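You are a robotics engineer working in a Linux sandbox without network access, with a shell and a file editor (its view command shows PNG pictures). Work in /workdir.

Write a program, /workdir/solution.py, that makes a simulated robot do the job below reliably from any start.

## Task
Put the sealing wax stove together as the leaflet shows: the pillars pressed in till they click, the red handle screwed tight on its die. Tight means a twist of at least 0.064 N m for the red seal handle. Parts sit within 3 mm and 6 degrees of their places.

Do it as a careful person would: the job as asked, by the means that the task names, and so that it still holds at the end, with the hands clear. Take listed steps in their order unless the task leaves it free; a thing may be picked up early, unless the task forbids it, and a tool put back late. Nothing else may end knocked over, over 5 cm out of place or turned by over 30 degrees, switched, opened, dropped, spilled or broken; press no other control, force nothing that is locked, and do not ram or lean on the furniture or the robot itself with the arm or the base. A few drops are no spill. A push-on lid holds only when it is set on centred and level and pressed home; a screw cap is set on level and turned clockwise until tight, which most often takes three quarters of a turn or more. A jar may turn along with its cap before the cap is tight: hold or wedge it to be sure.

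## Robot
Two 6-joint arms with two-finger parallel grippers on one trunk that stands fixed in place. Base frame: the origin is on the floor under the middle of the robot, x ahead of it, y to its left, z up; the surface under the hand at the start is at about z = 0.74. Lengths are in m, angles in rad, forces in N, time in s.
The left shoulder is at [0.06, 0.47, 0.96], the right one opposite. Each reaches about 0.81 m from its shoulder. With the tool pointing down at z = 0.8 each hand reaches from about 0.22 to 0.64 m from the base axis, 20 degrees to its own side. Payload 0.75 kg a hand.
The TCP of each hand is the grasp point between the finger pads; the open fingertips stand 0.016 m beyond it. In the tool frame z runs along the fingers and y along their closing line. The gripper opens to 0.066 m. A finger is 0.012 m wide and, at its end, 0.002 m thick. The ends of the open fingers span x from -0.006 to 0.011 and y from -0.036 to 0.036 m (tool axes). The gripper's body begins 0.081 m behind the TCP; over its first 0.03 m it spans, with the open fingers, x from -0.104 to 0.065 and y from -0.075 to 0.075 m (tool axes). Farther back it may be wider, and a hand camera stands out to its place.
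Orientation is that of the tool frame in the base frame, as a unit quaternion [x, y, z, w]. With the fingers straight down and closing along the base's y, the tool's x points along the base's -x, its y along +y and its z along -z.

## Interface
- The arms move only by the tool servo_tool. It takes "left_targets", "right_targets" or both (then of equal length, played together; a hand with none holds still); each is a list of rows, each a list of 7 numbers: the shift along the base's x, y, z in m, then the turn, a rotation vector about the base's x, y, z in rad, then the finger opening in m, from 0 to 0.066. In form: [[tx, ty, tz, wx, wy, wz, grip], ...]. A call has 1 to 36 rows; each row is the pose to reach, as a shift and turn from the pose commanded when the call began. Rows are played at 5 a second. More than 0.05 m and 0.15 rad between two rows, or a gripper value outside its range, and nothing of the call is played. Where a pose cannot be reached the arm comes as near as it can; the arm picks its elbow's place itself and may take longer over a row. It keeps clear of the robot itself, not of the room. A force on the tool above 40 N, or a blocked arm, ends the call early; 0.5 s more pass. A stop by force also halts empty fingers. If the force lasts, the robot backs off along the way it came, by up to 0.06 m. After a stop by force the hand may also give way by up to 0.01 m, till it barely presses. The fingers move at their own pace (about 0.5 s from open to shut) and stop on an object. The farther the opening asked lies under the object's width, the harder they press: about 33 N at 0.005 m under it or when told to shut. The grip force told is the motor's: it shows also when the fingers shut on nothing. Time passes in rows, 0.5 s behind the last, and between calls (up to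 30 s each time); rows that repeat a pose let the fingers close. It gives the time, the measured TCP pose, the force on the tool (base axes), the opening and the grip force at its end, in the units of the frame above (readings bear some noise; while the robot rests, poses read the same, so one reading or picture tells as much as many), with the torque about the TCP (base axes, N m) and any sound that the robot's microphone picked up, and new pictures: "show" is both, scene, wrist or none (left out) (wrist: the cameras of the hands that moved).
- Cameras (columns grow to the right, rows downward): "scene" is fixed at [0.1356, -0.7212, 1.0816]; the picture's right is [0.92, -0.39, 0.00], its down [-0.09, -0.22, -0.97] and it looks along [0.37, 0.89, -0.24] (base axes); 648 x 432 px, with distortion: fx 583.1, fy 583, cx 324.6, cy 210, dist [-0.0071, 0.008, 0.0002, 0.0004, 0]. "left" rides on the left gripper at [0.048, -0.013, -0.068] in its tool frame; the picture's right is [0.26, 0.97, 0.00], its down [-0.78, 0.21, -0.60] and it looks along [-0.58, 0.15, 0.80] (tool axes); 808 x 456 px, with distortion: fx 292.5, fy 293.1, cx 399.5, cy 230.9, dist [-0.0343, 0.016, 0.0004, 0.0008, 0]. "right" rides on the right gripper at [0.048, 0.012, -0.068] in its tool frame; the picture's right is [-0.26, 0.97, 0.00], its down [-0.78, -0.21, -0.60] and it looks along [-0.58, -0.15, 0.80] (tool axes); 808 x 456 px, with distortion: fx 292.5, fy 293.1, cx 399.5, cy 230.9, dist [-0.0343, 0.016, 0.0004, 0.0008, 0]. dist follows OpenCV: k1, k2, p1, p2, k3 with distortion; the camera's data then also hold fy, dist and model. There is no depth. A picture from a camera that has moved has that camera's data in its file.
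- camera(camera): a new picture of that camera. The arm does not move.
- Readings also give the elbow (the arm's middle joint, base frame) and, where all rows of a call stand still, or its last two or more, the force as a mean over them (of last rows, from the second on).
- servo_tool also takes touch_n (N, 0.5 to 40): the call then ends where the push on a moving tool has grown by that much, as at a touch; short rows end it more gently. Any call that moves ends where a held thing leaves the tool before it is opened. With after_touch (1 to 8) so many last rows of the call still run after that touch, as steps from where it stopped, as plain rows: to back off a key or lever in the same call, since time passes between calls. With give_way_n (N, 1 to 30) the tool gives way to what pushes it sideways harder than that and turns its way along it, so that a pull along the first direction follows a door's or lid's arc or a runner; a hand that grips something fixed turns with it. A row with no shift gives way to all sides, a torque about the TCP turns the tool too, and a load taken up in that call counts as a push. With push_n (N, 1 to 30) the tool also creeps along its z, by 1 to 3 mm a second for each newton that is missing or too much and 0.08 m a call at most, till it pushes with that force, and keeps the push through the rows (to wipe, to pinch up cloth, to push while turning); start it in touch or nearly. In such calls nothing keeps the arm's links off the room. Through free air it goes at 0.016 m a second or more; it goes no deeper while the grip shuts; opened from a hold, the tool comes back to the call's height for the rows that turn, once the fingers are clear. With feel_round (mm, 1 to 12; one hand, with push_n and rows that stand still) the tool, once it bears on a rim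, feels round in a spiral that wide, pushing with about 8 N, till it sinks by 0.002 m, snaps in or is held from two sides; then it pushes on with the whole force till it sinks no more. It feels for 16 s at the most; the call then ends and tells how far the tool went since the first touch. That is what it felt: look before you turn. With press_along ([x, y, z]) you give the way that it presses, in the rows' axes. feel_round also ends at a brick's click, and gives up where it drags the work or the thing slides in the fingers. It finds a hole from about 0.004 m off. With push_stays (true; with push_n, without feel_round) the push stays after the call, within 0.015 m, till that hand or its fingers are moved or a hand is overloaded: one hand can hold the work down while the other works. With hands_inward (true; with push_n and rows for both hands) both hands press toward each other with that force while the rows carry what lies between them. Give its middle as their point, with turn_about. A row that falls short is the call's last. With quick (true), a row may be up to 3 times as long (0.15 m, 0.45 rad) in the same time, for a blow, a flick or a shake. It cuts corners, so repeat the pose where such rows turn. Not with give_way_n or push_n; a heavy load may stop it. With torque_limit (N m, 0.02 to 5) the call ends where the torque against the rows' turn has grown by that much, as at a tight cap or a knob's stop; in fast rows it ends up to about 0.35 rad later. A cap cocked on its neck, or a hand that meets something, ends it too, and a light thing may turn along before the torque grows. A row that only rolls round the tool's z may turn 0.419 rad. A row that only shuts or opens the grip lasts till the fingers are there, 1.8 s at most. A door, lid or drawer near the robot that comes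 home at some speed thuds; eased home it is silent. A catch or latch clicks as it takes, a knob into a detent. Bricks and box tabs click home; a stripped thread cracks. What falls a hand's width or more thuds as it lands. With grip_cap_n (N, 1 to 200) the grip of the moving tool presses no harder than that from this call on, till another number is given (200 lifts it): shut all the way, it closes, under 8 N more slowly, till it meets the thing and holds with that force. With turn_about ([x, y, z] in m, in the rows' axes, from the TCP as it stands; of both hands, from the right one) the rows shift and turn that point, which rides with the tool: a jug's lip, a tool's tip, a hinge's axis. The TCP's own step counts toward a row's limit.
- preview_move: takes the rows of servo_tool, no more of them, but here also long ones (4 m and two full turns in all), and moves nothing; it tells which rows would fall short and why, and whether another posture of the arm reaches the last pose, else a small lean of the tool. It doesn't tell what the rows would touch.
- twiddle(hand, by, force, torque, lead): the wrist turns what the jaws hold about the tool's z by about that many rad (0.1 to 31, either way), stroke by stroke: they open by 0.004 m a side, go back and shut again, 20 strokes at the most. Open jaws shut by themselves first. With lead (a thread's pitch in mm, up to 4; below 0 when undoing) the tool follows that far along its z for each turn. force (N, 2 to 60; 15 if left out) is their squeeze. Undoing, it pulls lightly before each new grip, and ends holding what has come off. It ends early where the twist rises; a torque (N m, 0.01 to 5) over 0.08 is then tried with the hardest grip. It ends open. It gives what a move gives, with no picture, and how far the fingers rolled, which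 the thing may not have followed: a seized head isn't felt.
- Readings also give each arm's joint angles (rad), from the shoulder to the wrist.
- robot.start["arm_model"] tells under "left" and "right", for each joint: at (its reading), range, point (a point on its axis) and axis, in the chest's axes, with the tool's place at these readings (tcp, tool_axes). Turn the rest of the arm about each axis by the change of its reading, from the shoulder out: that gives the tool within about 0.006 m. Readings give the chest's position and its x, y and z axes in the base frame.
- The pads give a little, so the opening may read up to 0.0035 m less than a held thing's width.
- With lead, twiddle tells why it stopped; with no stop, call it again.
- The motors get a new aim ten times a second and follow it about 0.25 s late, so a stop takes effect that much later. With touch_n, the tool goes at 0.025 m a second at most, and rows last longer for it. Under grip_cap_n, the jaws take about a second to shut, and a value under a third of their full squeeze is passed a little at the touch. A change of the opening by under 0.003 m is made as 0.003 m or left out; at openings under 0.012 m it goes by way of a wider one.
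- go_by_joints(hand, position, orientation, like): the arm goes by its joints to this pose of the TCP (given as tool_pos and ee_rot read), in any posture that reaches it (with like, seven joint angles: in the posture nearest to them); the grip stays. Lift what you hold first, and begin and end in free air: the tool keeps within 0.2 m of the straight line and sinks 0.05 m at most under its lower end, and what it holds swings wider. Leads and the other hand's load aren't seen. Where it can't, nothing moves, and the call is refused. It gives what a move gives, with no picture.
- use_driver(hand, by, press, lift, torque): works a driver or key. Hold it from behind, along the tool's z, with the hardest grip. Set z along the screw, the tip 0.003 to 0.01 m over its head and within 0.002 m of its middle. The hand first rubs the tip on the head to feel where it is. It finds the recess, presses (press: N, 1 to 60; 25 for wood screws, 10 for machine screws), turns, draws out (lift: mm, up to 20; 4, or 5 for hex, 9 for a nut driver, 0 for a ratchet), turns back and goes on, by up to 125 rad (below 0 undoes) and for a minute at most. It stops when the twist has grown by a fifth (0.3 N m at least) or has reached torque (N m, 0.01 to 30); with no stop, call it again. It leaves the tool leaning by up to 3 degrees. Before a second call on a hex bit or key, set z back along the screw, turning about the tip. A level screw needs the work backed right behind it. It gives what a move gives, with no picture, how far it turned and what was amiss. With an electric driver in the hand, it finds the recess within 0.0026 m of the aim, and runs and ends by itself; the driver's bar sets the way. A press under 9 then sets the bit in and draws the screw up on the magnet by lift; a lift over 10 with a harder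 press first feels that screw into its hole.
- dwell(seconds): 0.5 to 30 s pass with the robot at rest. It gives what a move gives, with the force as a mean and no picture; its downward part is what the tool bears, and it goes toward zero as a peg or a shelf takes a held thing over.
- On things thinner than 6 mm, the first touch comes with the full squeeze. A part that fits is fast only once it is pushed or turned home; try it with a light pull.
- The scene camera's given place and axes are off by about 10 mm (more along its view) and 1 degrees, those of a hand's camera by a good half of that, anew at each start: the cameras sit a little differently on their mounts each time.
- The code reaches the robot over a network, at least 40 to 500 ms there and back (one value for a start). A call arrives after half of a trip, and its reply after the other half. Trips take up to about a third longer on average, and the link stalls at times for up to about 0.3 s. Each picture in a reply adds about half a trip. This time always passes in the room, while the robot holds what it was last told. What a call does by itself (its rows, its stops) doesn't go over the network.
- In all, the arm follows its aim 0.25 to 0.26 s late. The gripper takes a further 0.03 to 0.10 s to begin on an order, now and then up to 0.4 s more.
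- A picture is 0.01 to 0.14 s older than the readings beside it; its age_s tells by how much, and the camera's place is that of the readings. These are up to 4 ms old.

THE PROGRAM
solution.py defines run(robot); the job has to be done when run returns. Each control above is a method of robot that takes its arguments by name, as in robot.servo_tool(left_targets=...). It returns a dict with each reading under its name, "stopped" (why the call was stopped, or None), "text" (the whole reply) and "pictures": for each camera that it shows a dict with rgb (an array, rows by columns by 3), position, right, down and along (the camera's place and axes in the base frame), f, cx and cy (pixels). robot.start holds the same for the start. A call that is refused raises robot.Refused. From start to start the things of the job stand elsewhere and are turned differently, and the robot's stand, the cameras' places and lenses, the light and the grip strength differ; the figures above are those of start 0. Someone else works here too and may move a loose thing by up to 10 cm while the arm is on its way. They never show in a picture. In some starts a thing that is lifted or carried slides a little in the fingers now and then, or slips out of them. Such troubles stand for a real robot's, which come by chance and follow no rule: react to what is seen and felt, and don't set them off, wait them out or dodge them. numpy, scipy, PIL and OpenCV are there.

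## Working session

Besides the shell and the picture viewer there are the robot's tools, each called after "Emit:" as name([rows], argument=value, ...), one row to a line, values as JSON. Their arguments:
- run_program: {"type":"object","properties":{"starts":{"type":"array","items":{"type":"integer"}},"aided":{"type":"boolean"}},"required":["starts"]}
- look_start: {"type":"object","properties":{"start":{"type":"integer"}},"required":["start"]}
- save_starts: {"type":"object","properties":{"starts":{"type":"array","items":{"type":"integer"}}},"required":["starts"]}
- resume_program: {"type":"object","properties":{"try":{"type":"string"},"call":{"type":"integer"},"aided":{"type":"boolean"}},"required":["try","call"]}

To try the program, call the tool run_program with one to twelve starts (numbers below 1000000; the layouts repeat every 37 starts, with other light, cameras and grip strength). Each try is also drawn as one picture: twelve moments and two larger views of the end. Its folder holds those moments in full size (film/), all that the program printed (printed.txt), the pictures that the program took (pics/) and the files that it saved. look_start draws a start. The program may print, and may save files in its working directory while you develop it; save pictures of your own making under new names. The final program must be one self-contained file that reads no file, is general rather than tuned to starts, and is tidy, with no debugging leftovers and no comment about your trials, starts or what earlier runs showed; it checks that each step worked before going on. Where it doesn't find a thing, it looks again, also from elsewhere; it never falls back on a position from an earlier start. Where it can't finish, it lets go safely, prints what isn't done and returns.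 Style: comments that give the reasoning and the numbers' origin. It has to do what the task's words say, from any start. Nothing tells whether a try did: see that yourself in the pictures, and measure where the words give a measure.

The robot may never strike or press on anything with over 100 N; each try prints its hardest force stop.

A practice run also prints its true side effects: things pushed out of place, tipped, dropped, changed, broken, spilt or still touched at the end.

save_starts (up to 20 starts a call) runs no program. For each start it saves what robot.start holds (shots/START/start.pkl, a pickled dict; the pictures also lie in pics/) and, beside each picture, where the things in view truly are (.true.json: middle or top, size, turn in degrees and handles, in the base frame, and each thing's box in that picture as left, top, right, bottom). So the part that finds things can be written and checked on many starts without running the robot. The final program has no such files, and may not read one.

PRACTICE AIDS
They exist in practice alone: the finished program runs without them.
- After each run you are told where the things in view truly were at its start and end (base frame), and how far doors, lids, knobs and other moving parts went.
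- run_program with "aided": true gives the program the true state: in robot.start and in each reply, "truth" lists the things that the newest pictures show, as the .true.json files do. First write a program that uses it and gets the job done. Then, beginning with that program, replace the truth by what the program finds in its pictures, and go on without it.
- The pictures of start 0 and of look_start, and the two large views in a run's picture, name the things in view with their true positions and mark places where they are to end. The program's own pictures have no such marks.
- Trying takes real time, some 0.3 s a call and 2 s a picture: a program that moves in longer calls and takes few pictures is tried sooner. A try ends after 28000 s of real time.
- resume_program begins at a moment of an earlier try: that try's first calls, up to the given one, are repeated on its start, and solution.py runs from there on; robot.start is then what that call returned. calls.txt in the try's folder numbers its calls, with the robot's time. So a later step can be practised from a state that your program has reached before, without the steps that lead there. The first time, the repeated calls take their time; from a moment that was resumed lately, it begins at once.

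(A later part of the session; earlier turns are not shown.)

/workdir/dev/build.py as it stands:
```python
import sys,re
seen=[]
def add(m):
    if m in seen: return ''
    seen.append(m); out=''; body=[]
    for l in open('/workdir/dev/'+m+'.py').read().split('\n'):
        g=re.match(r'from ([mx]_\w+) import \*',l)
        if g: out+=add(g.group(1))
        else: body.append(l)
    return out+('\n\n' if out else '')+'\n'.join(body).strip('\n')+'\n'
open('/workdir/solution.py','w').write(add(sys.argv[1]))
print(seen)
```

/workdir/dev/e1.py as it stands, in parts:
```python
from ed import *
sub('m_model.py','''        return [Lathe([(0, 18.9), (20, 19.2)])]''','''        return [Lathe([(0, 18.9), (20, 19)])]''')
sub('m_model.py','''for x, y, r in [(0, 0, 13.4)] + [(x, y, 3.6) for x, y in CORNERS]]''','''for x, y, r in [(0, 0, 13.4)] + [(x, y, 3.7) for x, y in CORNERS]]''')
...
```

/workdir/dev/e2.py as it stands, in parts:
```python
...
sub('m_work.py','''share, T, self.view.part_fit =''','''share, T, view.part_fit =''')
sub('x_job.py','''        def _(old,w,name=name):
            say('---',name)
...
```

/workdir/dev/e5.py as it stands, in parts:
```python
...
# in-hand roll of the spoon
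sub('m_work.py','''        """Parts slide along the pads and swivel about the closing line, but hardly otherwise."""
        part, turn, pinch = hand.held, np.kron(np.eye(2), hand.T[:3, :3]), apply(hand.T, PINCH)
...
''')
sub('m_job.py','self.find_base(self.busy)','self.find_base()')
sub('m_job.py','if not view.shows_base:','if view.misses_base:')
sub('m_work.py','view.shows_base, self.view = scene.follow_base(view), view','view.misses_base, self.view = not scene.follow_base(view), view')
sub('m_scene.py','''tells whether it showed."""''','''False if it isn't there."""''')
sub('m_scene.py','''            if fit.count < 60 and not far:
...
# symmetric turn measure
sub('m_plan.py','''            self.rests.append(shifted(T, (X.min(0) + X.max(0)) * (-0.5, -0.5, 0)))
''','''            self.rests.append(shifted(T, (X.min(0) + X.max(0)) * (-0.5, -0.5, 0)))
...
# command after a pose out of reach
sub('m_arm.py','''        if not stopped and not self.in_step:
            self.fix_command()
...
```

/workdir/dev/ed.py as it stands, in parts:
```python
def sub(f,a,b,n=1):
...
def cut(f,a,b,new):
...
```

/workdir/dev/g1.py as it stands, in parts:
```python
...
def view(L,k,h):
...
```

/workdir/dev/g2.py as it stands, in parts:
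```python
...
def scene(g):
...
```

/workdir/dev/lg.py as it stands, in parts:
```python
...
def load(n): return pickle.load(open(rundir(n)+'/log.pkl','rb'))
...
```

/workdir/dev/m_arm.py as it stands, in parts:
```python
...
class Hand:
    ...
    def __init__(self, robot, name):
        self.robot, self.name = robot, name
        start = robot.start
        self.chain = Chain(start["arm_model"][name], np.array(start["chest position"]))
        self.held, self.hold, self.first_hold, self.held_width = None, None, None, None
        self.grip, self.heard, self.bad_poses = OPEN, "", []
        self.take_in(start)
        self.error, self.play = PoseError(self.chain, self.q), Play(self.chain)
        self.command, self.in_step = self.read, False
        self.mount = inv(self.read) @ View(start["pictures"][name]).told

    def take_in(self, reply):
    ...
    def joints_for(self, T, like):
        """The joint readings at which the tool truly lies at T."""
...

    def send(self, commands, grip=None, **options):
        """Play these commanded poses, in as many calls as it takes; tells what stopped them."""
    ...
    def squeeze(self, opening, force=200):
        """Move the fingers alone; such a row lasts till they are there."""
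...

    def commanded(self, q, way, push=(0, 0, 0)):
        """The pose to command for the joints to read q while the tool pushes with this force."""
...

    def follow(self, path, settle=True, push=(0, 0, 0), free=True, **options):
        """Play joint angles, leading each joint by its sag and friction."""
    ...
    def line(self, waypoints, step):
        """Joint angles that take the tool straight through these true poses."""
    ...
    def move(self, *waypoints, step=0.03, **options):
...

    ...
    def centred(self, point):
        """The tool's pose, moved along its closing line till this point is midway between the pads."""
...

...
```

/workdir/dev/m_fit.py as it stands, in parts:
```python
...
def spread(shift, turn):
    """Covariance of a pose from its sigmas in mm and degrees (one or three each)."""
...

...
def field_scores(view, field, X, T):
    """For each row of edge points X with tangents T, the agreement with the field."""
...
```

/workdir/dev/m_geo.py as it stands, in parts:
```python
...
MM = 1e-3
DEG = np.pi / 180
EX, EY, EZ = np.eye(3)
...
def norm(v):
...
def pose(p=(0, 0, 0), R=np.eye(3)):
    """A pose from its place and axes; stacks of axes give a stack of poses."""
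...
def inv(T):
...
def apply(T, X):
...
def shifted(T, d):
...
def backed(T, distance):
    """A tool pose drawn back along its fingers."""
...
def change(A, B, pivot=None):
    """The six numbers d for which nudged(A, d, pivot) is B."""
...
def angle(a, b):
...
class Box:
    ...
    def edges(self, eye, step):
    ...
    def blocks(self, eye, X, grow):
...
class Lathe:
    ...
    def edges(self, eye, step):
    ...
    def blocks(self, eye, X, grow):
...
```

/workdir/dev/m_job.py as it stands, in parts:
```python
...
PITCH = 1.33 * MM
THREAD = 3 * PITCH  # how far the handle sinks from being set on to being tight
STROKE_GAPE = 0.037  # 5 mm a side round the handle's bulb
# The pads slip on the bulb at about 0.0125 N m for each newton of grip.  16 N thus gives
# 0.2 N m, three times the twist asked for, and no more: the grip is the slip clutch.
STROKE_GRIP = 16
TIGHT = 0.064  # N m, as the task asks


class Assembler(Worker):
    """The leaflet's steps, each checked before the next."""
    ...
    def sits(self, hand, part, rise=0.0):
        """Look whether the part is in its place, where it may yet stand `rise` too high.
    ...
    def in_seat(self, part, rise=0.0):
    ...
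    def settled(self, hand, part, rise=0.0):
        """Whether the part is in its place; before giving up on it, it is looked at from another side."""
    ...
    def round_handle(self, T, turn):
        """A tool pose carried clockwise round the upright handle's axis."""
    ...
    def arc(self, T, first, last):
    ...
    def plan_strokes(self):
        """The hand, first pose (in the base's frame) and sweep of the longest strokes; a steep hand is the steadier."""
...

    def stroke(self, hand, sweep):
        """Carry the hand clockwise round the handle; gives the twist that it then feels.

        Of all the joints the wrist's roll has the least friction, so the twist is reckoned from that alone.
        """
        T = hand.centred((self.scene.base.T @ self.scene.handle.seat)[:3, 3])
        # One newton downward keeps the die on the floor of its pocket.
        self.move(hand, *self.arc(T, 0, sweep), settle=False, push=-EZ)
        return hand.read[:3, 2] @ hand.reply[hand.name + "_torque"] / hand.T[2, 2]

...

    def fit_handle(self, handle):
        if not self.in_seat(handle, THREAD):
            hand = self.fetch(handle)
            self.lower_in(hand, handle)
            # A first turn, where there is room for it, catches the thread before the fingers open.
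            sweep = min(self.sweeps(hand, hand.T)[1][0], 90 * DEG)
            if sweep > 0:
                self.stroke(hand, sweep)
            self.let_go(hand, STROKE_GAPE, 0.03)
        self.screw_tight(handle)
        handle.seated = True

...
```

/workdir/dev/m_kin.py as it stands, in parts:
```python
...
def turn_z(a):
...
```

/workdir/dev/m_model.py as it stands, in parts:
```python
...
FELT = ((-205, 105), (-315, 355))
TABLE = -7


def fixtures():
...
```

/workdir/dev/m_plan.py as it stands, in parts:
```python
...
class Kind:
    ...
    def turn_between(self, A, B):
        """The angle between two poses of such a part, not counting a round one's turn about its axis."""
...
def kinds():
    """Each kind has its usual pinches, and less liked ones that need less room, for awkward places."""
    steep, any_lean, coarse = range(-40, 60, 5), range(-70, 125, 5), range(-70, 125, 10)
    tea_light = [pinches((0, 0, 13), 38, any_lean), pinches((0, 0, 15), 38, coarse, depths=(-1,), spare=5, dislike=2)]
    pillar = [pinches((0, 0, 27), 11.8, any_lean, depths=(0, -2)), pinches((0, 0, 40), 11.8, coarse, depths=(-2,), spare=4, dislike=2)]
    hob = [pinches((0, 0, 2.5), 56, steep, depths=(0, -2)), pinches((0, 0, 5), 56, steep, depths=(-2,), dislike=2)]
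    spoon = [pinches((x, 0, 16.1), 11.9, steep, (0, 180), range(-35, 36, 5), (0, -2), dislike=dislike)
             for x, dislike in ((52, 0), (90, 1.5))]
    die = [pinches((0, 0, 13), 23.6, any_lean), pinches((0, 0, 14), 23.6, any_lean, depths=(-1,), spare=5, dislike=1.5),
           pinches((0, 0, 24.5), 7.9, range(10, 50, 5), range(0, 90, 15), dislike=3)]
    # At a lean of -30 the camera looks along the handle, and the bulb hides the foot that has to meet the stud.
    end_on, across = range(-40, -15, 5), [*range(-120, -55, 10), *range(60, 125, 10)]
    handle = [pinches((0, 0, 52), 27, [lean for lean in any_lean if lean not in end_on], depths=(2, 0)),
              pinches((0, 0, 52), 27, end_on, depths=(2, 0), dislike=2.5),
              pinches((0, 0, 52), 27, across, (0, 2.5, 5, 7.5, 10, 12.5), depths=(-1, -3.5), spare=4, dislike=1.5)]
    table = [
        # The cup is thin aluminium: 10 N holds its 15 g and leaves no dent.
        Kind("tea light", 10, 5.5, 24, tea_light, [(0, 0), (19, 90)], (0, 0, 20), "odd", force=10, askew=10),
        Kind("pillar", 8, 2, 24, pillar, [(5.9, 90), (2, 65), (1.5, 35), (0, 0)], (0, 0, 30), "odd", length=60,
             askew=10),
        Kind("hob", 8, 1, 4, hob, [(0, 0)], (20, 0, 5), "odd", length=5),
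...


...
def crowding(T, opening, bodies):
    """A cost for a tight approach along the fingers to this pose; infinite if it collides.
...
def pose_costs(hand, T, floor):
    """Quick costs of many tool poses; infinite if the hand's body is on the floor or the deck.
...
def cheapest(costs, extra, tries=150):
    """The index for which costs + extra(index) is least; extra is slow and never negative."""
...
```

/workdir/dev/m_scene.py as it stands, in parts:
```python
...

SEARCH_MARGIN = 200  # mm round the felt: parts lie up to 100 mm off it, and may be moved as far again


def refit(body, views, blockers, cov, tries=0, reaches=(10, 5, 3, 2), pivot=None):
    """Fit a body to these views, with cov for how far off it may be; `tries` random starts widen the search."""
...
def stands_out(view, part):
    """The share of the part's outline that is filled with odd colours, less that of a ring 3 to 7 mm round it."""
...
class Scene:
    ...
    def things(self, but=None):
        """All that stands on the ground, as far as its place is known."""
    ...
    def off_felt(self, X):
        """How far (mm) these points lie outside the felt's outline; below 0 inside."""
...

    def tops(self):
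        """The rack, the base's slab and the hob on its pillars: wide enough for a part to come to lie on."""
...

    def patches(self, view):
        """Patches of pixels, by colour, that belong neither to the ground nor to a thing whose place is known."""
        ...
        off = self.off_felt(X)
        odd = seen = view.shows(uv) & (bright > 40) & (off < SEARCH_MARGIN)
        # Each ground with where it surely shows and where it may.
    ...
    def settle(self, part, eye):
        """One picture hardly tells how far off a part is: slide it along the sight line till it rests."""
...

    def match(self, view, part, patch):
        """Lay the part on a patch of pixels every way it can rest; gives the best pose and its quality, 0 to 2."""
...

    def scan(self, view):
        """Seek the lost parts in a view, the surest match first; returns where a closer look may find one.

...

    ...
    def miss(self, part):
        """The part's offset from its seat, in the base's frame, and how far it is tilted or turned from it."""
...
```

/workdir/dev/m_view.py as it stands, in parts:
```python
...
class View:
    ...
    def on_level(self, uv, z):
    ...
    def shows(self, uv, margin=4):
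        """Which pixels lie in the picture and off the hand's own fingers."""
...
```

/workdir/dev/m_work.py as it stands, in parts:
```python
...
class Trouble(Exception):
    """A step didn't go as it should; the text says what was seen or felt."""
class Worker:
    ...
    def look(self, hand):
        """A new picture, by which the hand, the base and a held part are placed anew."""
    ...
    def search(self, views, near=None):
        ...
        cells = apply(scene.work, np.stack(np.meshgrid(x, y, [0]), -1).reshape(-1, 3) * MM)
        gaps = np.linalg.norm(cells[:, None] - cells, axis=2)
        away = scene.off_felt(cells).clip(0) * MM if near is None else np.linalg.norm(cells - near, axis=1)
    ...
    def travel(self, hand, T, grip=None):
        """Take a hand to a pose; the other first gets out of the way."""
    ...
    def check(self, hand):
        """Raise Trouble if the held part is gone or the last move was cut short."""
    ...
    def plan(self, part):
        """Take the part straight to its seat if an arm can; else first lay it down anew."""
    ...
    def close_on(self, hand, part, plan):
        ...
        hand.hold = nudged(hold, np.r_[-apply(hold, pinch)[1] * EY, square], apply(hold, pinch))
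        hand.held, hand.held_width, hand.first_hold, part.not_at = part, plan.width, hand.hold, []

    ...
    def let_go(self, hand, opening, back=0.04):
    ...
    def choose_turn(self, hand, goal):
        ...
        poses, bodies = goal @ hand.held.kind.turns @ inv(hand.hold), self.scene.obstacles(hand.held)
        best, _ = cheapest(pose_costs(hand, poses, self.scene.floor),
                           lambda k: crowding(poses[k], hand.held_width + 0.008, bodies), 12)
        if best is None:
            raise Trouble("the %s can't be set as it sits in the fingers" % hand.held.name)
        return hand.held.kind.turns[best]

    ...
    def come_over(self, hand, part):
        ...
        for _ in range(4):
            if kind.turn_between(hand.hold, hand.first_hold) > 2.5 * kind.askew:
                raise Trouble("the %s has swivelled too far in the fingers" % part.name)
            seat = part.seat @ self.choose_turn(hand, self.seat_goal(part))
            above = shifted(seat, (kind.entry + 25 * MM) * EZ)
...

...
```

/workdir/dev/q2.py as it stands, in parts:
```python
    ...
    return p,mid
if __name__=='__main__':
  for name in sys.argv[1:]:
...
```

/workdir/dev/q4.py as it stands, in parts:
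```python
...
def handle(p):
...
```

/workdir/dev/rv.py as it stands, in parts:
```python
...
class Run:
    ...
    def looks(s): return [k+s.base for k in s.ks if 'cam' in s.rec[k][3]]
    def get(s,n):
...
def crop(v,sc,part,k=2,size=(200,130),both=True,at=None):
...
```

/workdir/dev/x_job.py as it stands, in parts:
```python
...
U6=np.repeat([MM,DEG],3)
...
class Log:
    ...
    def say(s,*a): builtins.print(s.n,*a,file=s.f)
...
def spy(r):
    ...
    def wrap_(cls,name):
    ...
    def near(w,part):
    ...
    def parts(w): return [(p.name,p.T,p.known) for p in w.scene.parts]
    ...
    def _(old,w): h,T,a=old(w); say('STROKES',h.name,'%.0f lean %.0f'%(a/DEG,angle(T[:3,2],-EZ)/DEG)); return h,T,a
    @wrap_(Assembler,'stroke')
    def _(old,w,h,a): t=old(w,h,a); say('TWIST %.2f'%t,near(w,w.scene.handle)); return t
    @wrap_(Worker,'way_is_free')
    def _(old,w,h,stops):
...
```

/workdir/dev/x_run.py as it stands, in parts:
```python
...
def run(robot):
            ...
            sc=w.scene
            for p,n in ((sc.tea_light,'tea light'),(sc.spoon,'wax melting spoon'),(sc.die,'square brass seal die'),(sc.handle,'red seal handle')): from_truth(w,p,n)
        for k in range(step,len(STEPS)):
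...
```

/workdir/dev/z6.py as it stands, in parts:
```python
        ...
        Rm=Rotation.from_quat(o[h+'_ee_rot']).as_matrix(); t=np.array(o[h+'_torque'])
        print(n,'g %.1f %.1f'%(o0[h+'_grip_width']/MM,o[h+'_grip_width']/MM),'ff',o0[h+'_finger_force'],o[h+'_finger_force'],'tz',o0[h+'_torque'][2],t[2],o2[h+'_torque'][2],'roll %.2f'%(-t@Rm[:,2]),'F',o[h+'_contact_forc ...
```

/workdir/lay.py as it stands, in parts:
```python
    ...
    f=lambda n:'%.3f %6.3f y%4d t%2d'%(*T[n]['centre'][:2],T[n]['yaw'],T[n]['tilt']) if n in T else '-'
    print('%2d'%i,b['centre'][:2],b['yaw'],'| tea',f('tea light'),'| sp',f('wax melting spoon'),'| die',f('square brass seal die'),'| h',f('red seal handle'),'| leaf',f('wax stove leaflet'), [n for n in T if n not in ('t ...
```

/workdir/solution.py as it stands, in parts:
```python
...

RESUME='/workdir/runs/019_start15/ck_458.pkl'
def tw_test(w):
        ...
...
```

```bash
cd /workdir/dev; cat > x_tw.py <<'EOF'
from x_job import *
RESUME='/workdir/runs/019_start15/ck_458.pkl'
def tw_test(w):
    r=w.robot; handle=w.scene.handle; scene=w.scene
    hand,first,sweep=w.plan_strokes()
    ready=lambda: shifted(scene.base.T@first,0.01*EZ)
    w.travel(hand,backed(ready(),0.04),STROKE_GAPE); w.look(hand); w.move(hand,ready(),step=0.015)
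    def roll(): return hand.read[:3,2]@hand.reply[hand.name+'_torque']/hand.T[2,2]
    def yaws(): return [(n[:6],r.truth[n]['yaw']) for n in ('red seal handle','square brass seal die','walnut stove base')]
    print('lean',angle(first[:3,2],-EZ)/DEG)
    for grip,step,n in ((16,2,12),(24,2,12),(33,2,12),(33,1,16),(16,30,1),(16,100,1)):
        w.sits(hand,handle,THREAD); print('   ',yaws(),(change(scene.work,scene.base.T)/U6)[[0,1,5]])
        w.move(hand,scene.base.T@first,step=0.005); hand.squeeze(0,grip)
        T=hand.centred((scene.base.T@handle.seat)[:3,3]); T0=hand.T
        out=[roll()]; went=[0]; q=hand.q
        for k in range(1,n+1):
            path=hand.line(w.arc(T,(k-1)*step*DEG,k*step*DEG),0.03)
            way=np.sign(path[-1]-q)
            hand.send([hand.commanded(p,way,-EZ) for p in path]); q=path[-1]
            out.append(roll()); went.append(-change(T0,hand.T)[5]/DEG)
            if out[-1]>0.24: break
        dec=[]
        for k in range(4): hand.take_in(r.dwell(seconds=0.5)); dec.append(roll())
        print('grip',grip,'ff',hand.reply[hand.name+'_finger_force'],'roll',' '.join('%.2f'%x for x in out),'| went',' '.join('%.0f'%x for x in went),'| decay',' '.join('%.2f'%x for x in dec))
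        hand.squeeze(STROKE_GAPE); print('    open roll %.2f'%roll())
        w.move(hand,w.round_handle(ready(),went[-1]*DEG),*w.arc(ready(),went[-1]*DEG,0))
    w.sits(hand,handle,THREAD); print('   ',yaws(),(change(scene.work,scene.base.T)/U6)[[0,1,5]])
Assembler.assemble=tw_test
Assembler.finish=lambda w: None
EOF
python build.py x_tw; grep -E "TWIST|STROKES" /workdir/runs/019_start15/log.txt | cut -c1-90
```

```text
['x_tw', 'x_job', 'm_job', 'm_work', 'm_scene', 'm_plan', 'm_find', 'm_arm', 'm_kin', 'm_fit', 'm_model', 'm_view', 'm_geo']
321 TWIST 0.13 true [-27. -67.  64.] t1 y-92.0
323 STROKES right 125 lean 25
330 TWIST 0.04 true [-27. -68.  63.] t0 y143.0
336 TWIST -0.01 true [-27. -67.  63.] t0 y19.0
342 TWIST 0.01 true [-27. -67.  62.] t0 y-105.0
348 TWIST 0.03 true [-27. -68.  62.] t0 y130.0
354 TWIST -0.02 true [-27. -68.  62.] t1 y5.0
360 TWIST -0.06 true [-27. -68.  61.] t0 y-120.0
366 TWIST -0.06 true [-27. -68.  61.] t0 y118.0
372 TWIST -0.00 true [-27. -67.  60.] t0 y-4.0
378 TWIST 0.02 true [-27. -67.  60.] t0 y-63.0
384 TWIST 0.03 true [-27. -67.  60.] t0 y-63.0
390 TWIST 0.05 true [-27. -67.  60.] t0 y-63.0
396 TWIST 0.02 true [-28. -67.  60.] t0 y-63.0
402 TWIST 0.03 true [-27. -67.  60.] t0 y-63.0
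408 TWIST -0.00 true [-28. -67.  60.] t0 y-63.0
414 TWIST 0.02 true [-28. -67.  60.] t0 y-63.0
420 TWIST 0.00 true [-28. -67.  60.] t0 y-63.0
426 TWIST 0.05 true [-28. -67.  60.] t0 y-63.0
432 TWIST 0.03 true [-28. -67.  60.] t0 y-63.0
438 TWIST -0.01 true [-28. -67.  60.] t0 y-63.0
444 TWIST 0.01 true [-28. -67.  60.] t0 y-63.0
450 TWIST 0.05 true [-28. -67.  60.] t0 y-63.0
458 STROKES right 130 lean 25
465 TWIST 0.11 true [-28. -67.  60.] t0 y-63.0
471 TWIST 0.14 true [-28. -67.  60.] t0 y-63.0
477 TWIST 0.10 true [-28. -67.  60.] t0 y-63.0
483 TWIST 0.17 true [-28. -67.  60.] t0 y-63.0
```

Emit:
resume_program(try="019_start15", call=458, aided=true)

```text
start 15: the program ran to its end; ended at 871 s after 92 calls; force stops 0; side effects: none; picture: runs/021_start15/film.png
truly, at the start (base frame, m): tea light middle [0.32, 0.031, 0.757], turned 145.0 degrees; copper hob plate middle [0.365, 0.14, 0.761], turned -90.0 degrees; wax melting spoon middle [0.314, -0.165, 0.75], turned -34.0 degrees; square brass seal die middle [0.442, -0.175, 0.76], turned 32.0 degrees; brass pillar middle [0.425, 0.24, 0.78], turned 90.0 degrees; brass pillar middle [0.425, 0.3, 0.78], turned 90.0 degrees; brass pillar middle [0.495, 0.24, 0.78], turned 90.0 degrees; brass pillar middle [0.495, 0.3, 0.78], turned 90.0 degrees; red seal handle middle [0.63, -0.228, 0.755], turned 26.0 degrees; walnut stove base middle [0.505, 0.03, 0.784], turned -90.0 degrees; wax project board middle [0.455, 0.05, 0.75], turned -90.0 degrees; wax stove leaflet middle [0.743, 0.082, 0.873], turned -91.0 degrees
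truly, at the end (base frame, m): tea light middle [0.499, 0.085, 0.765], turned 159.0 degrees; copper hob plate middle [0.499, 0.085, 0.812], turned -93.0 degrees; wax melting spoon middle [0.498, 0.041, 0.814], turned -93.0 degrees; square brass seal die middle [0.468, -0.033, 0.768], turned -3.0 degrees; brass pillar middle [0.479, 0.107, 0.787], turned 79.0 degrees; brass pillar middle [0.519, 0.063, 0.787], turned 71.0 degrees; brass pillar middle [0.477, 0.065, 0.787], turned 88.0 degrees; red seal handle middle [0.468, -0.033, 0.807], turned -63.0 degrees; walnut stove base middle [0.496, 0.035, 0.784], turned -93.0 degrees; wax project board middle [0.455, 0.05, 0.75], turned -90.0 degrees; wax stove leaflet middle [0.743, 0.082, 0.873], turned -91.0 degrees
lean 25.1422393731284
    [('red se', -63.0), ('square', -3.0), ('walnut', -90.0)] [-3.2  3.   0.4]
grip 16 ff 15.3 roll 0.00 0.04 0.09 0.05 0.12 0.18 0.15 0.26 | went 0 2 3 5 7 9 11 12 | decay 0.21 0.18 0.21 0.19
    open roll -0.01
    [('red se', -63.0), ('square', -3.0), ('walnut', -90.0)] [-3.3  2.9  0.3]
grip 24 ff 20.2 roll 0.03 0.08 0.11 0.10 0.12 0.15 0.25 | went 0 1 3 5 7 9 10 | decay 0.23 0.23 0.25 0.20
    open roll -0.04
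    [('red se', -63.0), ('square', -3.0), ('walnut', -90.0)] [-3.3  2.8  0.2]
grip 33 ff 33.1 roll 0.07 0.12 0.09 0.13 0.16 0.23 0.34 | went 0 1 4 5 7 8 10 | decay 0.33 0.35 0.31 0.28
    open roll -0.01
    [('red se', -63.0), ('square', -3.0), ('walnut', -90.0)] [-3.4  2.8  0.1]
grip 33 ff 33.2 roll 0.07 0.02 0.11 0.15 0.11 0.04 0.02 0.14 0.12 0.16 0.18 0.21 0.20 0.33 | went 0 0 1 2 3 4 6 6 7 8 9 9 10 11 | decay 0.28 0.29 0.33 0.30
    open roll 0.02
    [('red se', -63.0), ('square', -3.0), ('walnut', -90.0)] [-3.4  2.6  0. ]
grip 16 ff 17.5 roll -0.06 0.05 | went 0 29 | decay 0.08 0.07 0.04 0.04
    open roll -0.05
    [('red se', -63.0), ('square', -3.0), ('walnut', -90.0)] [-3.3  2.8 -0. ]
grip 16 ff 14.6 roll 0.02 0.01 | went 0 99 | decay 0.00 0.01 -0.01 -0.03
    open roll -0.04
    [('red se', -63.0), ('square', -3.0), ('walnut', -93.0)] [-8.6  4.7 -3.1]
['handle']
```

```bash
cd /workdir/dev; cat ed.py rv.py z1.py z4.py lo.sh; cat > e6.py <<'EOF'
from ed import *
sub('m_job.py','''# The pads slip on the bulb at about 0.0125 N m for each newton of grip.  16 N thus gives
# 0.2 N m, three times the twist asked for, and no more: the grip is the slip clutch.
STROKE_GRIP = 16
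TIGHT = 0.064  # N m, as the task asks
''','''# The pads slip on the bulb at about 0.0125 N m for each newton of grip.  16 N thus gives up to
# 0.2 N m, too little to turn the whole base on the felt: the grip is the slip clutch.
STROKE_GRIP = 16
# The task asks for 0.064 N m; the wrist's friction and the reading's noise may each add 0.05.
TIGHT = 0.18
''')
cut('m_job.py','    def stroke(self, hand, sweep):','    def fit_handle(self, handle):','''    def on_handle(self, hand):
        return hand.centred((self.scene.base.T @ self.scene.handle.seat)[:3, 3])

    def stroke(self, hand, sweep):
        """Carry the hand clockwise round the handle; one newton downward keeps the die in its pocket."""
        self.move(hand, *self.arc(self.on_handle(hand), 0, sweep), settle=False, push=-EZ)

    def bears_twist(self, hand):
        """Wind up the soft arm against the handle like a torque wrench; tells whether it held.

        The first 8 degrees or so only take up the play of the die and the pads.
        """
        T, heading = self.on_handle(hand), self.scene.base.T[:3, 0]
        way = np.sign(hand.joints_for(self.round_handle(T, 10 * DEG), hand.q) - hand.q)
        for turn in np.arange(2, 21, 2) * DEG:
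            hand.send([hand.commanded(hand.joints_for(self.round_handle(T, turn), hand.q), way, -EZ)])
            self.check(hand)
            # Of all the joints the wrist's roll has the least friction, so the twist is reckoned from that alone.
            if hand.read[:3, 2] @ hand.reply[hand.name + "_torque"] / hand.T[2, 2] > TIGHT:
                return True
        # If the base turned along, the handle bore what it takes to turn 0.7 kg on felt: some 0.2 N m.
        self.look(hand)
        return angle(heading, self.scene.base.T[:3, 0]) > 4 * DEG

    def screw_tight(self, handle):
        """Turn the handle stroke by stroke till it is seen to sink no more and is felt to bear the twist."""
        hand, first, sweep = self.plan_strokes()
        scene, heights = self.scene, []
        turn = int(np.ceil(2 * np.pi / sweep))  # strokes to a turn

        def ready():
            return shifted(scene.base.T @ first, 0.01 * EZ)

        def come_in():
            self.travel(hand, backed(ready(), 0.04), STROKE_GAPE)
            self.look(hand)
            self.move(hand, ready(), step=0.015)

        come_in()
        # Twice the thread's length allows for strokes that the handle doesn't follow.
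        for _ in range(7 * turn):
            if not self.sits(hand, handle, THREAD):
                self.move(hand, backed(hand.T, 0.04))
                if not self.settled(hand, handle, THREAD):
                    raise Trouble("the handle doesn't stand on the die")
                come_in()
            heights.append(scene.miss(handle)[0][2])
            self.move(hand, scene.base.T @ first, step=0.005)
            if len(heights) > turn and heights[-1 - turn] - heights[-1] < 0.45 * PITCH and heights[-1] < THREAD / 2:
                hand.squeeze(0, 1.5 * STROKE_GRIP)
                if self.bears_twist(hand):
                    self.let_go(hand, STROKE_GAPE)
                    return
                hand.squeeze(STROKE_GAPE)
                self.move(hand, scene.base.T @ first, step=0.02)
            hand.squeeze(0, STROKE_GRIP)
            self.stroke(hand, sweep)
            hand.squeeze(STROKE_GAPE)
            # On the way back the free hand may sag by 7 mm, so it goes 10 mm higher.
            self.move(hand, self.round_handle(ready(), sweep), *self.arc(ready(), sweep, 0))
        raise Trouble("the handle didn't come tight")

''')
sub('m_plan.py','range(-35, 36, 5), (0, -2), dislike=dislike)','range(-35, 36, 5), (2.5, 0, -2), dislike=dislike)')
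sub('m_arm.py','self.held, self.hold, self.first_hold, self.held_width = None, None, None, None','self.held, self.hold, self.held_width, self.planned_cost = None, None, None, None')
sub('m_work.py','hand.held, hand.held_width, hand.first_hold, part.not_at = part, plan.width, hand.hold, []','hand.held, hand.held_width, hand.planned_cost, part.not_at = part, plan.width, plan.cost, []')
sub('m_work.py','''        best, _ = cheapest(pose_costs(hand, poses, self.scene.floor),
                           lambda k: crowding(poses[k], hand.held_width + 0.008, bodies), 12)
        if best is None:
            raise Trouble("the %s can't be set as it sits in the fingers" % hand.held.name)''','''        best, cost = cheapest(pose_costs(hand, poses, self.scene.floor),
                              lambda k: crowding(poses[k], hand.held_width + 0.008, bodies), 12)
        if cost > hand.planned_cost + 2:
            raise Trouble("the %s can't be set as it sits in the fingers" % hand.held.name)''')
sub('m_work.py','''            if kind.turn_between(hand.hold, hand.first_hold) > 2.5 * kind.askew:
                raise Trouble("the %s has swivelled too far in the fingers" % part.name)
''','')
sub('x_job.py','''    @wrap_(Assembler,'stroke')
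    def _(old,w,h,a): t=old(w,h,a); say('TWIST %.2f'%t,near(w,w.scene.handle)); return t
''','''    def roll(o,h): return h.read[:3,2]@o[h.name+'_torque']/h.T[2,2]
    @wrap_(Assembler,'stroke')
    def _(old,w,h,a): old(w,h,a); say('TWIST %.2f'%roll(h.reply,h),near(w,w.scene.handle))
    @wrap_(Assembler,'bears_twist')
    def _(old,w,h):
        n=len(r.rec); ok=old(w,h); say('WRENCH',ok,' '.join('%.2f'%roll(x[2],h) for x in r.rec[n:] if x[0]=='servo_tool')); return ok
''')
EOF
python e6.py; grep -n first_hold *.py | grep -v "^e[0-9]"
```

```text
def sub(f,a,b,n=1):
    s=open(f).read(); assert s.count(a)==n,(f,a,s.count(a)); open(f,'w').write(s.replace(a,b))
def cut(f,a,b,new):
    s=open(f).read(); i=s.index(a); j=s.index(b,i) if b else len(s); open(f,'w').write(s[:i]+new+s[j:])
from m_job import *
import pickle,glob,json,cv2,os
from lg import mont,gam
from ov import overlay
np.set_printoptions(precision=1,suppress=True,linewidth=190)
U6=np.repeat([MM,DEG],3)
class Run:
    def __init__(s,name):
        s.d='/workdir/runs/'+name; s.base,s.rec=pickle.load(open(s.d+'/log.pkl','rb'))
        files=sorted(f for f in glob.glob(s.d+'/pics/*.png') if not os.path.basename(f).startswith('000'))
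        ks=[k for k,r in enumerate(s.rec) if k and r[2].get('pictures')]
        s.file=dict(zip(ks[::-1],files[::-1])); s.ks=ks
    def looks(s): return [k+s.base for k in s.ks if 'cam' in s.rec[k][3]]
    def get(s,n):
        k=n-s.base; _,_,o,t=s.rec[k]; p=dict(o['pictures'][t['hand']]); p['rgb']=cv2.imread(s.file[k])[...,::-1]
        v=View(p); v.T=t['cam']; v.hidden=finger_mask(v,t['mount'],t['opening'])
        sc=Scene(t['work']); sc.base.T=t['base']
        for part,(_,T,known) in zip(sc.parts,t['parts']): part.T,part.known=T,known
        v.truth=o.get('truth'); v.tool=t['tool']
        return v,sc
def crop(v,sc,part,k=2,size=(200,130),both=True,at=None):
    c=v.project((part.middle if at is None else at)[None])[0]; x0=int(np.clip(c[0]-size[0]/2,0,v.width-size[0])); y0=int(np.clip(c[1]-size[1]/2,0,v.height-size[1]))
    im=overlay(v,[part],sc.things(part),k=k); raw=cv2.resize(v.rgb[...,::-1].astype(np.uint8),None,fx=k,fy=k,interpolation=cv2.INTER_CUBIC)
    f=lambda i:i[y0*k:(y0+size[1])*k,x0*k:(x0+size[0])*k]
    return [f(raw),f(im)] if both else [f(im)]
from rv import *
import sys
name,pn,calls=sys.argv[1],sys.argv[2],[int(a) for a in sys.argv[3:]]
R=Run(name); ims=[]
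for n in calls:
    v,sc=R.get(n); p=[p for p in sc.parts if p.name.startswith(pn.rstrip('0123'))][int(pn[-1]) if pn[-1].isdigit() else 0]
    im=overlay(v,[p,sc.base],sc.things(p),k=1); cv2.putText(im,str(n),(5,25),0,.8,(0,255,255),2); ims.append(im[:, 84:724])
while len(ims)%2: ims.append(ims[0]*0)
cv2.imwrite('/workdir/v/a.png',np.vstack([np.hstack(ims[i:i+2]) for i in range(0,len(ims),2)]))
from rv import *
import sys
ims=[];lab=[]
for a in sys.argv[1:]:
    name,n=a.split(':'); R=Run(name); v,sc=R.get(int(n)); ims.append(v.rgb[...,::-1].astype(np.uint8)); lab.append(a)
mont(ims,2,'a.png',lab,scale=.8)
#!/bin/bash
# digest of a run's log
for d in /workdir/runs/$1; do echo "== $(basename $d) $(tail -1 $d/log.txt)"; grep -E "TROUBLE|PLAN|!!|STROKES|False|scan" $d/log.txt | grep -v "snap None" | cut -c1-${2:-130}; echo "twists $(grep TWIST $d/log.txt | awk '{print $3}' | tr '\n' ' ') snaps $(grep -c 'snap' $d/log.txt)"; done
```

```bash
cd /workdir/dev; python z4.py 019_start34:25 019_start34:39 019_start27:40 019_start27:44; grep -E "scan|TROUBLE|Giving" /workdir/runs/019_start34/log.txt | cut -c1-170 | head -24; grep -E "scan|TROUBLE|Giving" /workdir/runs/019_start27/log.txt | cut -c1-170 | head -24
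```

```text
8 scan 8.6s handle 1.79 OK d0.32 [-192. -228.   11.]; spoon 1.62 OK d0.35 [ -83. -233.    6.]; tea light 1.00 cut  d0.33 [-277. -197.    5.]
8 scan 3.7s tea light 1.24  d0.38 [-75. 359.  17.]; tea light 0.98 cut  d0.32 [-284.  121.   12.]; die 0.97  d0.40 [-66. 372.   6.]; die 0.85 cut  d0.34 [-286.  104.    5
11 scan 4.1s tea light 1.07  d0.19 [-68. 369.   8.]
14 scan 15.4s tea light 1.10  d0.21 [-278.  -73.   13.]; die 0.85  d0.20 [-278. -271.    3.]; die 0.82  d0.22 [-279.  -70.    4.]
16 scan 3.8s die 1.67 OK d0.24 [  41. -297.    9.]
19 scan 1.8s 
21 scan 3.1s 
23 scan 0.4s 
25 scan 1.6s tea light 1.32  d0.34 [-67. 366.   9.]
27 scan 0.5s 
29 scan 0.2s 
31 scan 0.3s 
34 scan 1.1s 
36 scan 0.2s 
39 scan 0.6s tea light 1.22  d0.28 [-69. 365.   8.]
41 scan 0.2s 
43 scan 0.1s 
45 scan 0.1s 
48 scan 0.4s 
8 scan 21.0s spoon 1.73 cut  d0.39 [-205. -117.    6.]; handle 1.57 OK d0.42 [ -33. -130.   16.]; die 1.53 OK d0.38 [ -37. -311.    9.]; tea light 1.12 cut  d0.38 [-202. 
8 scan 5.4s tea light 1.71 OK d0.33 [-200.  206.   12.]
11 scan 1.6s spoon 1.64 OK d0.18 [-205. -119.    6.]
21 TROUBLE the tea light slipped out of the fingers
26 scan 1.5s 
28 scan 0.3s tea light 1.30 OK d0.24 [-93. 135.  14.]
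30 scan 0.8s 
32 scan 0.6s tea light 1.30 cut  d0.24 [-271.   52.   12.]
34 scan 1.7s tea light 1.00  d0.20 [-280.  -21.   12.]
36 scan 0.6s tea light 0.94  d0.24 [-91. 135.  13.]
38 scan 1.2s 
40 scan 0.5s tea light 0.96  d0.18 [-90. 135.  12.]
42 scan 1.4s tea light 0.83 cut  d0.31 [-282.   80.    7.]; tea light 0.80 cut  d0.24 [-275.  309.   14.]
44 scan 2.1s tea light 1.11 cut  d0.17 [-335.  280.   12.]
46 scan 1.6s 
48 scan 0.4s tea light 0.85  d0.24 [-92. 135.  16.]
50 scan 0.4s 
52 scan 0.5s 
54 scan 2.0s tea light 0.92  d0.37 [-120.  135.   30.]
56 scan 0.4s tea light 1.02  d0.19 [-96. 135.  22.]
58 scan 0.4s 
60 scan 0.1s 
62 scan 0.2s 
64 scan 1.0s 
```

View /workdir/v/a.png

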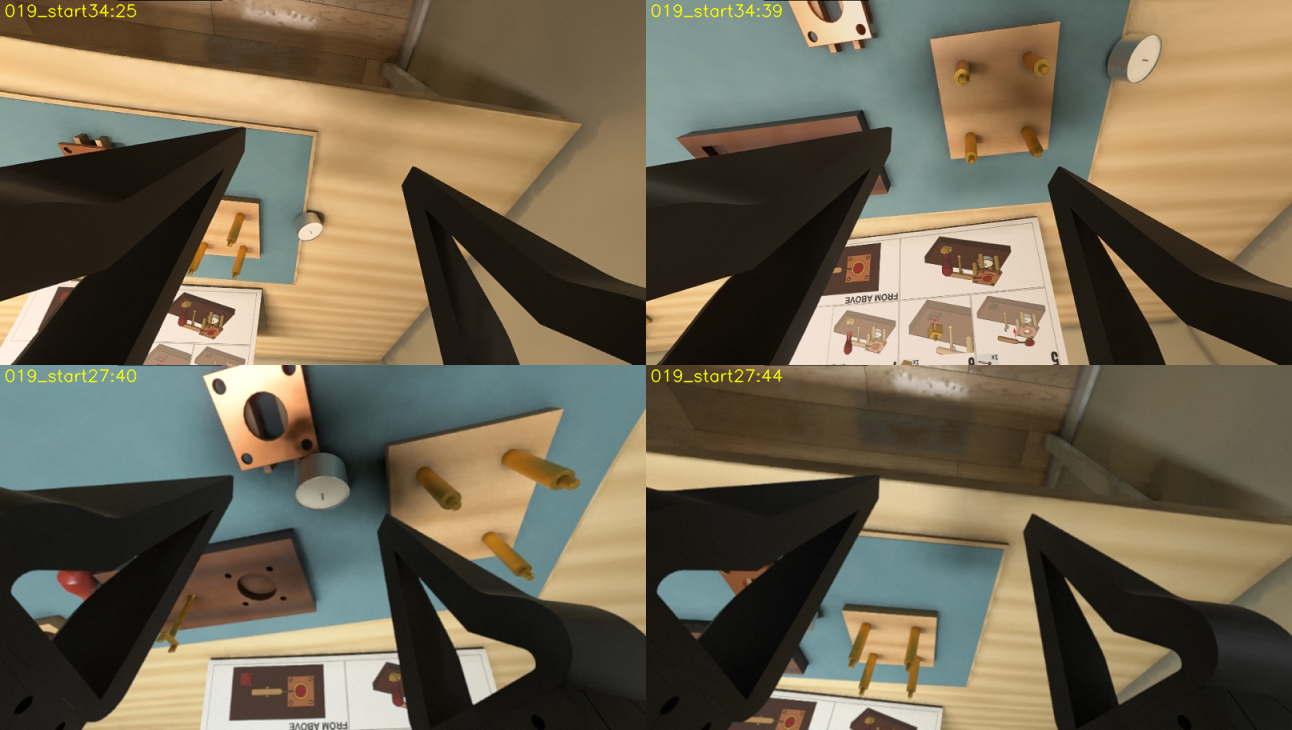

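```bash
cd /workdir/dev; python - <<'EOF'
import re,glob,json,numpy as np
for d in sorted(glob.glob('/workdir/runs/01[789]_*')):
    xs=[]
    for l in open(d+'/log.txt'):
        if ' scan ' in l:
            for m in re.finditer(r'(\w+) ([\d.]+) (cut )?(OK)? d([\d.]+) \[\s*(-?\d+)\.\s+(-?\d+)\.\s+(-?\d+)\.\]',l):
                if int(m.group(6))<-225: xs.append(int(m.group(6)))
    print(d[-11:],sorted(xs)[-8:],end='; ')
print()
P={}
for f in glob.glob('/workdir/shots/*/pics/*.true.json')+glob.glob('/workdir/shots/*/*.true.json'):
    t=json.load(open(f)); t=t if isinstance(t,list) else t.get('things',t)
    s=f.split('/')[3]
    for x in t: P.setdefault(s,{})[x['name']]=np.array(x.get('centre',x.get('middle',[0,0,0])))
print(len(P))
for n in ('tea light','wax melting spoon','square brass seal die','red seal handle','wax project board'):
    A=np.array([(p[n]-p['wax project board']*[1,1,0]-[.05,-.02,.747])*1000 if n!='wax project board' else p[n]*1000 for p in P.values() if n in p and 'wax project board' in p])
    print(n,len(A),A.min(0).round(),A.max(0).round())
EOF
```

```text
017_start22 []; 017_start26 []; 017_start33 [-334, -332, -280, -272]; /017_start4 []; /018_start0 [-303]; /018_start1 [-335, -276, -273, -271, -227]; 018_start11 [-270]; 018_start17 []; 018_start18 []; 018_start19 [-228]; 018_start31 [-279]; /018_start8 [-226]; 019_start10 []; 019_start12 [-286]; 019_start13 []; 019_start15 [-229, -229, -229]; 019_start19 [-228]; 019_start24 [-358, -271, -241, -240, -239]; 019_start27 [-288, -282, -280, -275, -275, -274, -274, -271]; /019_start3 [-269, -268]; 019_start34 [-286, -284, -279, -278, -278, -277]; /019_start6 [-277]; /019_start7 [-277, -271]; /019_start9 [-344, -282, -271, -270, -270]; 
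40
tea light 40 [-225.  -30.    7.] [-10. 368.  10.]
wax melting spoon 40 [-199. -330.    3.] [ 71. -40.  11.]
square brass seal die 40 [-228. -340.    6.] [123. -33.  13.]
red seal handle 40 [-224. -333.    5.] [164. -36.  12.]
wax project board 40 [455.  50. 750.] [555. 150. 750.]
```

```bash
cd /workdir/dev; cat > e7.py <<'EOF'
from ed import *
sub('m_model.py','TABLE = -7\n','TABLE = -7\nTABLE_EDGE = -270\n')
cut('m_scene.py','    def match(self, view, part, patch):','    def scan(self, view):','''    def polish(self, view, part, cov, tries=0):
        """Fit a part that may lie about here, and rest it on what is under it; gives its quality, 0 to 2, and pose."""
        for cov, tries in ((cov, tries), (RESTING, 0)):
            fit = refit(part, [view], self.things(part), cov, tries, (5, 3, 2))
            self.settle(part, view.eye)
        doubts = sum(norm(part.middle - p) < 0.02 for p in part.not_at)
        return fit.share + stands_out(view, part) - 0.25 * doubts, part.T

    def match(self, view, part, patch):
        """Lay the part on a patch of pixels every way it can rest; gives the best quality and pose."""
        kind, fits = part.kind, []
        under = view.on_level(patch.mean(0, keepdims=True), self.floor)
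        level = max([self.work[2, 3] + TABLE * MM * (self.off_felt(under)[0] > 0)]
                    + [apply(top.T, top.bulk[0].hi)[2] for top in self.tops() if top.blocks(view.eye, under)[0]])
        for rest in kind.rests:
            arm = np.linalg.norm((apply(rest, kind.points) - apply(rest, kind.key))[:, :2], axis=1).max()
            keys, tries = view.on_level(patch[::1 + len(patch) // 150], level + apply(rest, kind.key)[2]), []
            # Headings are tried so close that no end of it moves by over 7 mm between them.
            for R in turn_z(np.linspace(0, 2 * np.pi, int(2 * np.pi * arm / (7 * MM)), endpoint=False)) @ rest[:3, :3]:
                part.T = pose(keys.mean(0) - R @ kind.key, R)
                X, T = part.edges(view.eye, 3 * MM)
                shown = ~part.blocks(view.eye, X)
                scores = field_scores(view, view.field, X[shown] + (keys - keys.mean(0))[:, None], T[shown]) / shown.sum()
                tries.append((scores.max(), pose(keys[scores.argmax()] - R @ kind.key, R)))
            unlikely = 0.3 * (rest is not kind.rests[0] and not part.handled)
            for _, part.T in sorted(tries, key=lambda t: -t[0])[:3]:
                quality, T = self.polish(view, part, RESTING)
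                fits.append((quality - unlikely, T))
        # A middling match may be a part that leans on something.
        for _ in range(2):
            quality, part.T = max(fits, key=lambda f: f[0])
            if 0.6 < quality < 1.5:
                quality, T = self.polish(view, part, spread(6, 22), 6000)
                fits.append((quality - 0.1, T))
        return max(fits, key=lambda f: f[0])

''')
sub('m_scene.py','as far again\n','as far again\nRESTING = spread((4, 4, 2), (10, 10, 8))\n')
sub('m_scene.py','''        odd = seen = view.shows(uv) & (bright > 40) & (off < SEARCH_MARGIN)''','''        odd = seen = view.shows(uv) & (bright > 40) & self.on_table(X)''')
sub('m_scene.py','''    def tops(self):''','''    def on_table(self, X):
        """Which of these points lie over the part of the table that is searched."""
        return (self.off_felt(X) < SEARCH_MARGIN) & (apply(inv(self.work), X)[..., 0] > (TABLE_EDGE + 8) * MM)

    def tops(self):''')
sub('m_work.py','''        gaps = np.linalg.norm(cells[:, None] - cells, axis=2)''','''        cells = cells[scene.on_table(cells)]
        gaps = np.linalg.norm(cells[:, None] - cells, axis=2)''')
EOF
python e7.py; cat > f3.py <<'EOF'
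from rv import *
import sys,time
def test(name,n,pn,handled=False,ims=None):
    R=Run(name); v,sc=R.get(n); p=[p for p in sc.parts if p.name==pn][0]; p.known=False; p.handled=handled
    for q in sc.parts:
        if q is not p and q.known and sc.in_seat(q) if hasattr(sc,'in_seat') else False: q.seated=True
        elif q is not p and q.known and norm(sc.miss(q)[0])<.004: q.seated=True
    lost=[q for q in sc.parts if not q.known and q is not p]
    for q in lost: sc.parts.remove(q)
    t=time.time(); pa=sc.patches(v); ms=sorted([sc.match(v,p,x) for x in pa[p.kind.colour]],key=lambda m:-m[0])
    tr=[t for t in v.truth if pn.split()[0] in t['name']]
    out=[]
    for q,T in ms[:3]:
        p.T=T; out.append('%.2f %s t%.0f d%.2f'%(q,(apply(inv(sc.work),p.middle)/MM).round(),angle(T[:3,2],EZ)/DEG,norm(p.middle-v.eye)))
    print(name,n,pn,'%.1fs'%(time.time()-t),'; '.join(out),'| true tilt',[t['tilt'] for t in tr])
    if ms and ims is not None: p.T=ms[0][1]; ims+=crop(v,sc,p,k=2,size=(130,100),both=False)
if __name__=='__main__':
    ims=[]
    for n in (11,25,39): test('019_start34',n,'tea light',False,ims)
    for n in (28,30,36,40,48,56,74,44,118): test('019_start27',n,'tea light',True,ims)
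    ks=[k for k in Run('018_start19').looks() if k>=215][:6]
    for n in ks: test('018_start19',n,'spoon',True,ims)
    while len(ims)%5: ims.append(ims[0]*0)
    cv2.imwrite('/workdir/v/a.png',np.vstack([np.hstack(ims[i:i+5]) for i in range(0,len(ims),5)]))
EOF
python f3.py
```

```text
019_start34 11 tea light 1.8s 1.32 [-67. 365.   9.] t22 d0.19; 0.96 [149. 284.  13.] t97 d0.34; 0.15 [-71. 434.   4.] t3 d0.21 | true tilt [22]
019_start34 25 tea light 2.5s 1.22 [-69. 365.   9.] t22 d0.34; 1.13 [-69. 365.   9.] t22 d0.34; 0.82 [255. 196.   5.] t5 d0.64 | true tilt [22]
019_start34 39 tea light 1.6s 1.49 [-69. 364.  10.] t23 d0.28; 0.92 [206.  -5.   8.] t16 d0.46; 0.50 [-96. 207.  34.] t94 d0.21 | true tilt [22]
019_start27 28 tea light 2.2s 1.47 [-92. 135.  18.] t31 d0.24; 0.86 [250.  34.   6.] t8 d0.49; 0.62 [186. -44.   6.] t10 d0.46 | true tilt [29]
019_start27 30 tea light 2.1s 1.01 [-93. 133.  19.] t88 d0.16; 0.85 [226. 251.  11.] t30 d0.45; 0.39 [246. 179.   4.] t4 d0.45 | true tilt [29]
019_start27 36 tea light 2.0s 1.47 [-92. 135.  18.] t31 d0.23; 0.82 [237.  27.  13.] t99 d0.47; 0.59 [180. -49.   7.] t12 d0.46 | true tilt [29]
019_start27 40 tea light 2.2s 1.45 [-92. 135.  18.] t31 d0.17; 0.97 [259.  30.   5.] t5 d0.46; 0.46 [249.  -5.  13.] t85 d0.46 | true tilt [29]
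019_start27 48 tea light 1.7s 1.38 [-92. 135.  18.] t31 d0.24; 0.83 [238.  23.  12.] t91 d0.47; 0.53 [219. -22.   8.] t19 d0.48 | true tilt [29]
019_start27 56 tea light 1.9s 1.27 [-96. 135.  22.] t93 d0.19; 0.91 [259.  30.   4.] t3 d0.50; 0.50 [261. 167.   7.] t13 d0.48 | true tilt [29]
019_start27 74 tea light 2.8s 1.20 [-94. 135.  21.] t82 d0.18; 0.98 [262.  29.   4.] t3 d0.47; 0.51 [262. 167.   7.] t12 d0.46 | true tilt [29]
019_start27 44 tea light 1.1s 0.84 [ -4. 107.  32.] t13 d0.41; 0.54 [258.  14.  12.] t88 d0.68; 0.44 [-121.  286.   21.] t89 d0.27 | true tilt [29]
019_start27 118 tea light 0.7s 0.57 [234. -63.  13.] t84 d0.69; 0.35 [-115.  266.   23.] t88 d0.35 | true tilt [29]
018_start19 215 spoon 3.5s 0.45 [ 5. 42. 73.] t8 d0.14; 0.44 [20. 34. 74.] t12 d0.15; 0.19 [191. -52.  20.] t21 d0.32 | true tilt [43]
018_start19 217 spoon 2.8s 0.42 [33. 39. 73.] t6 d0.14; 0.41 [16. 30. 73.] t7 d0.14; 0.35 [198. -52.  16.] t18 d0.32 | true tilt [43]
018_start19 218 spoon 3.0s 0.39 [16. 30. 73.] t7 d0.14; 0.33 [196. -51.  18.] t19 d0.32; 0.30 [23. 61. 75.] t15 d0.13 | true tilt [43]
018_start19 220 spoon 1.6s 0.50 [19. 32. 74.] t15 d0.21; 0.33 [246.  36.   1.] t10 d0.42; 0.30 [216. -63.   0.] t15 d0.42 | true tilt [43]
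018_start19 222 spoon 3.8s 0.69 [25. 61. 79.] t65 d0.18; 0.47 [258. 198.  -1.] t4 d0.40; 0.46 [190. -47.  25.] t23 d0.36 | true tilt [43]
018_start19 224 spoon 4.3s 0.76 [ 4. 36. 87.] t46 d0.17; 0.68 [ 122. -195.   23.] t18 d0.39; 0.34 [266. 208.  -1.] t6 d0.44 | true tilt [43]
```

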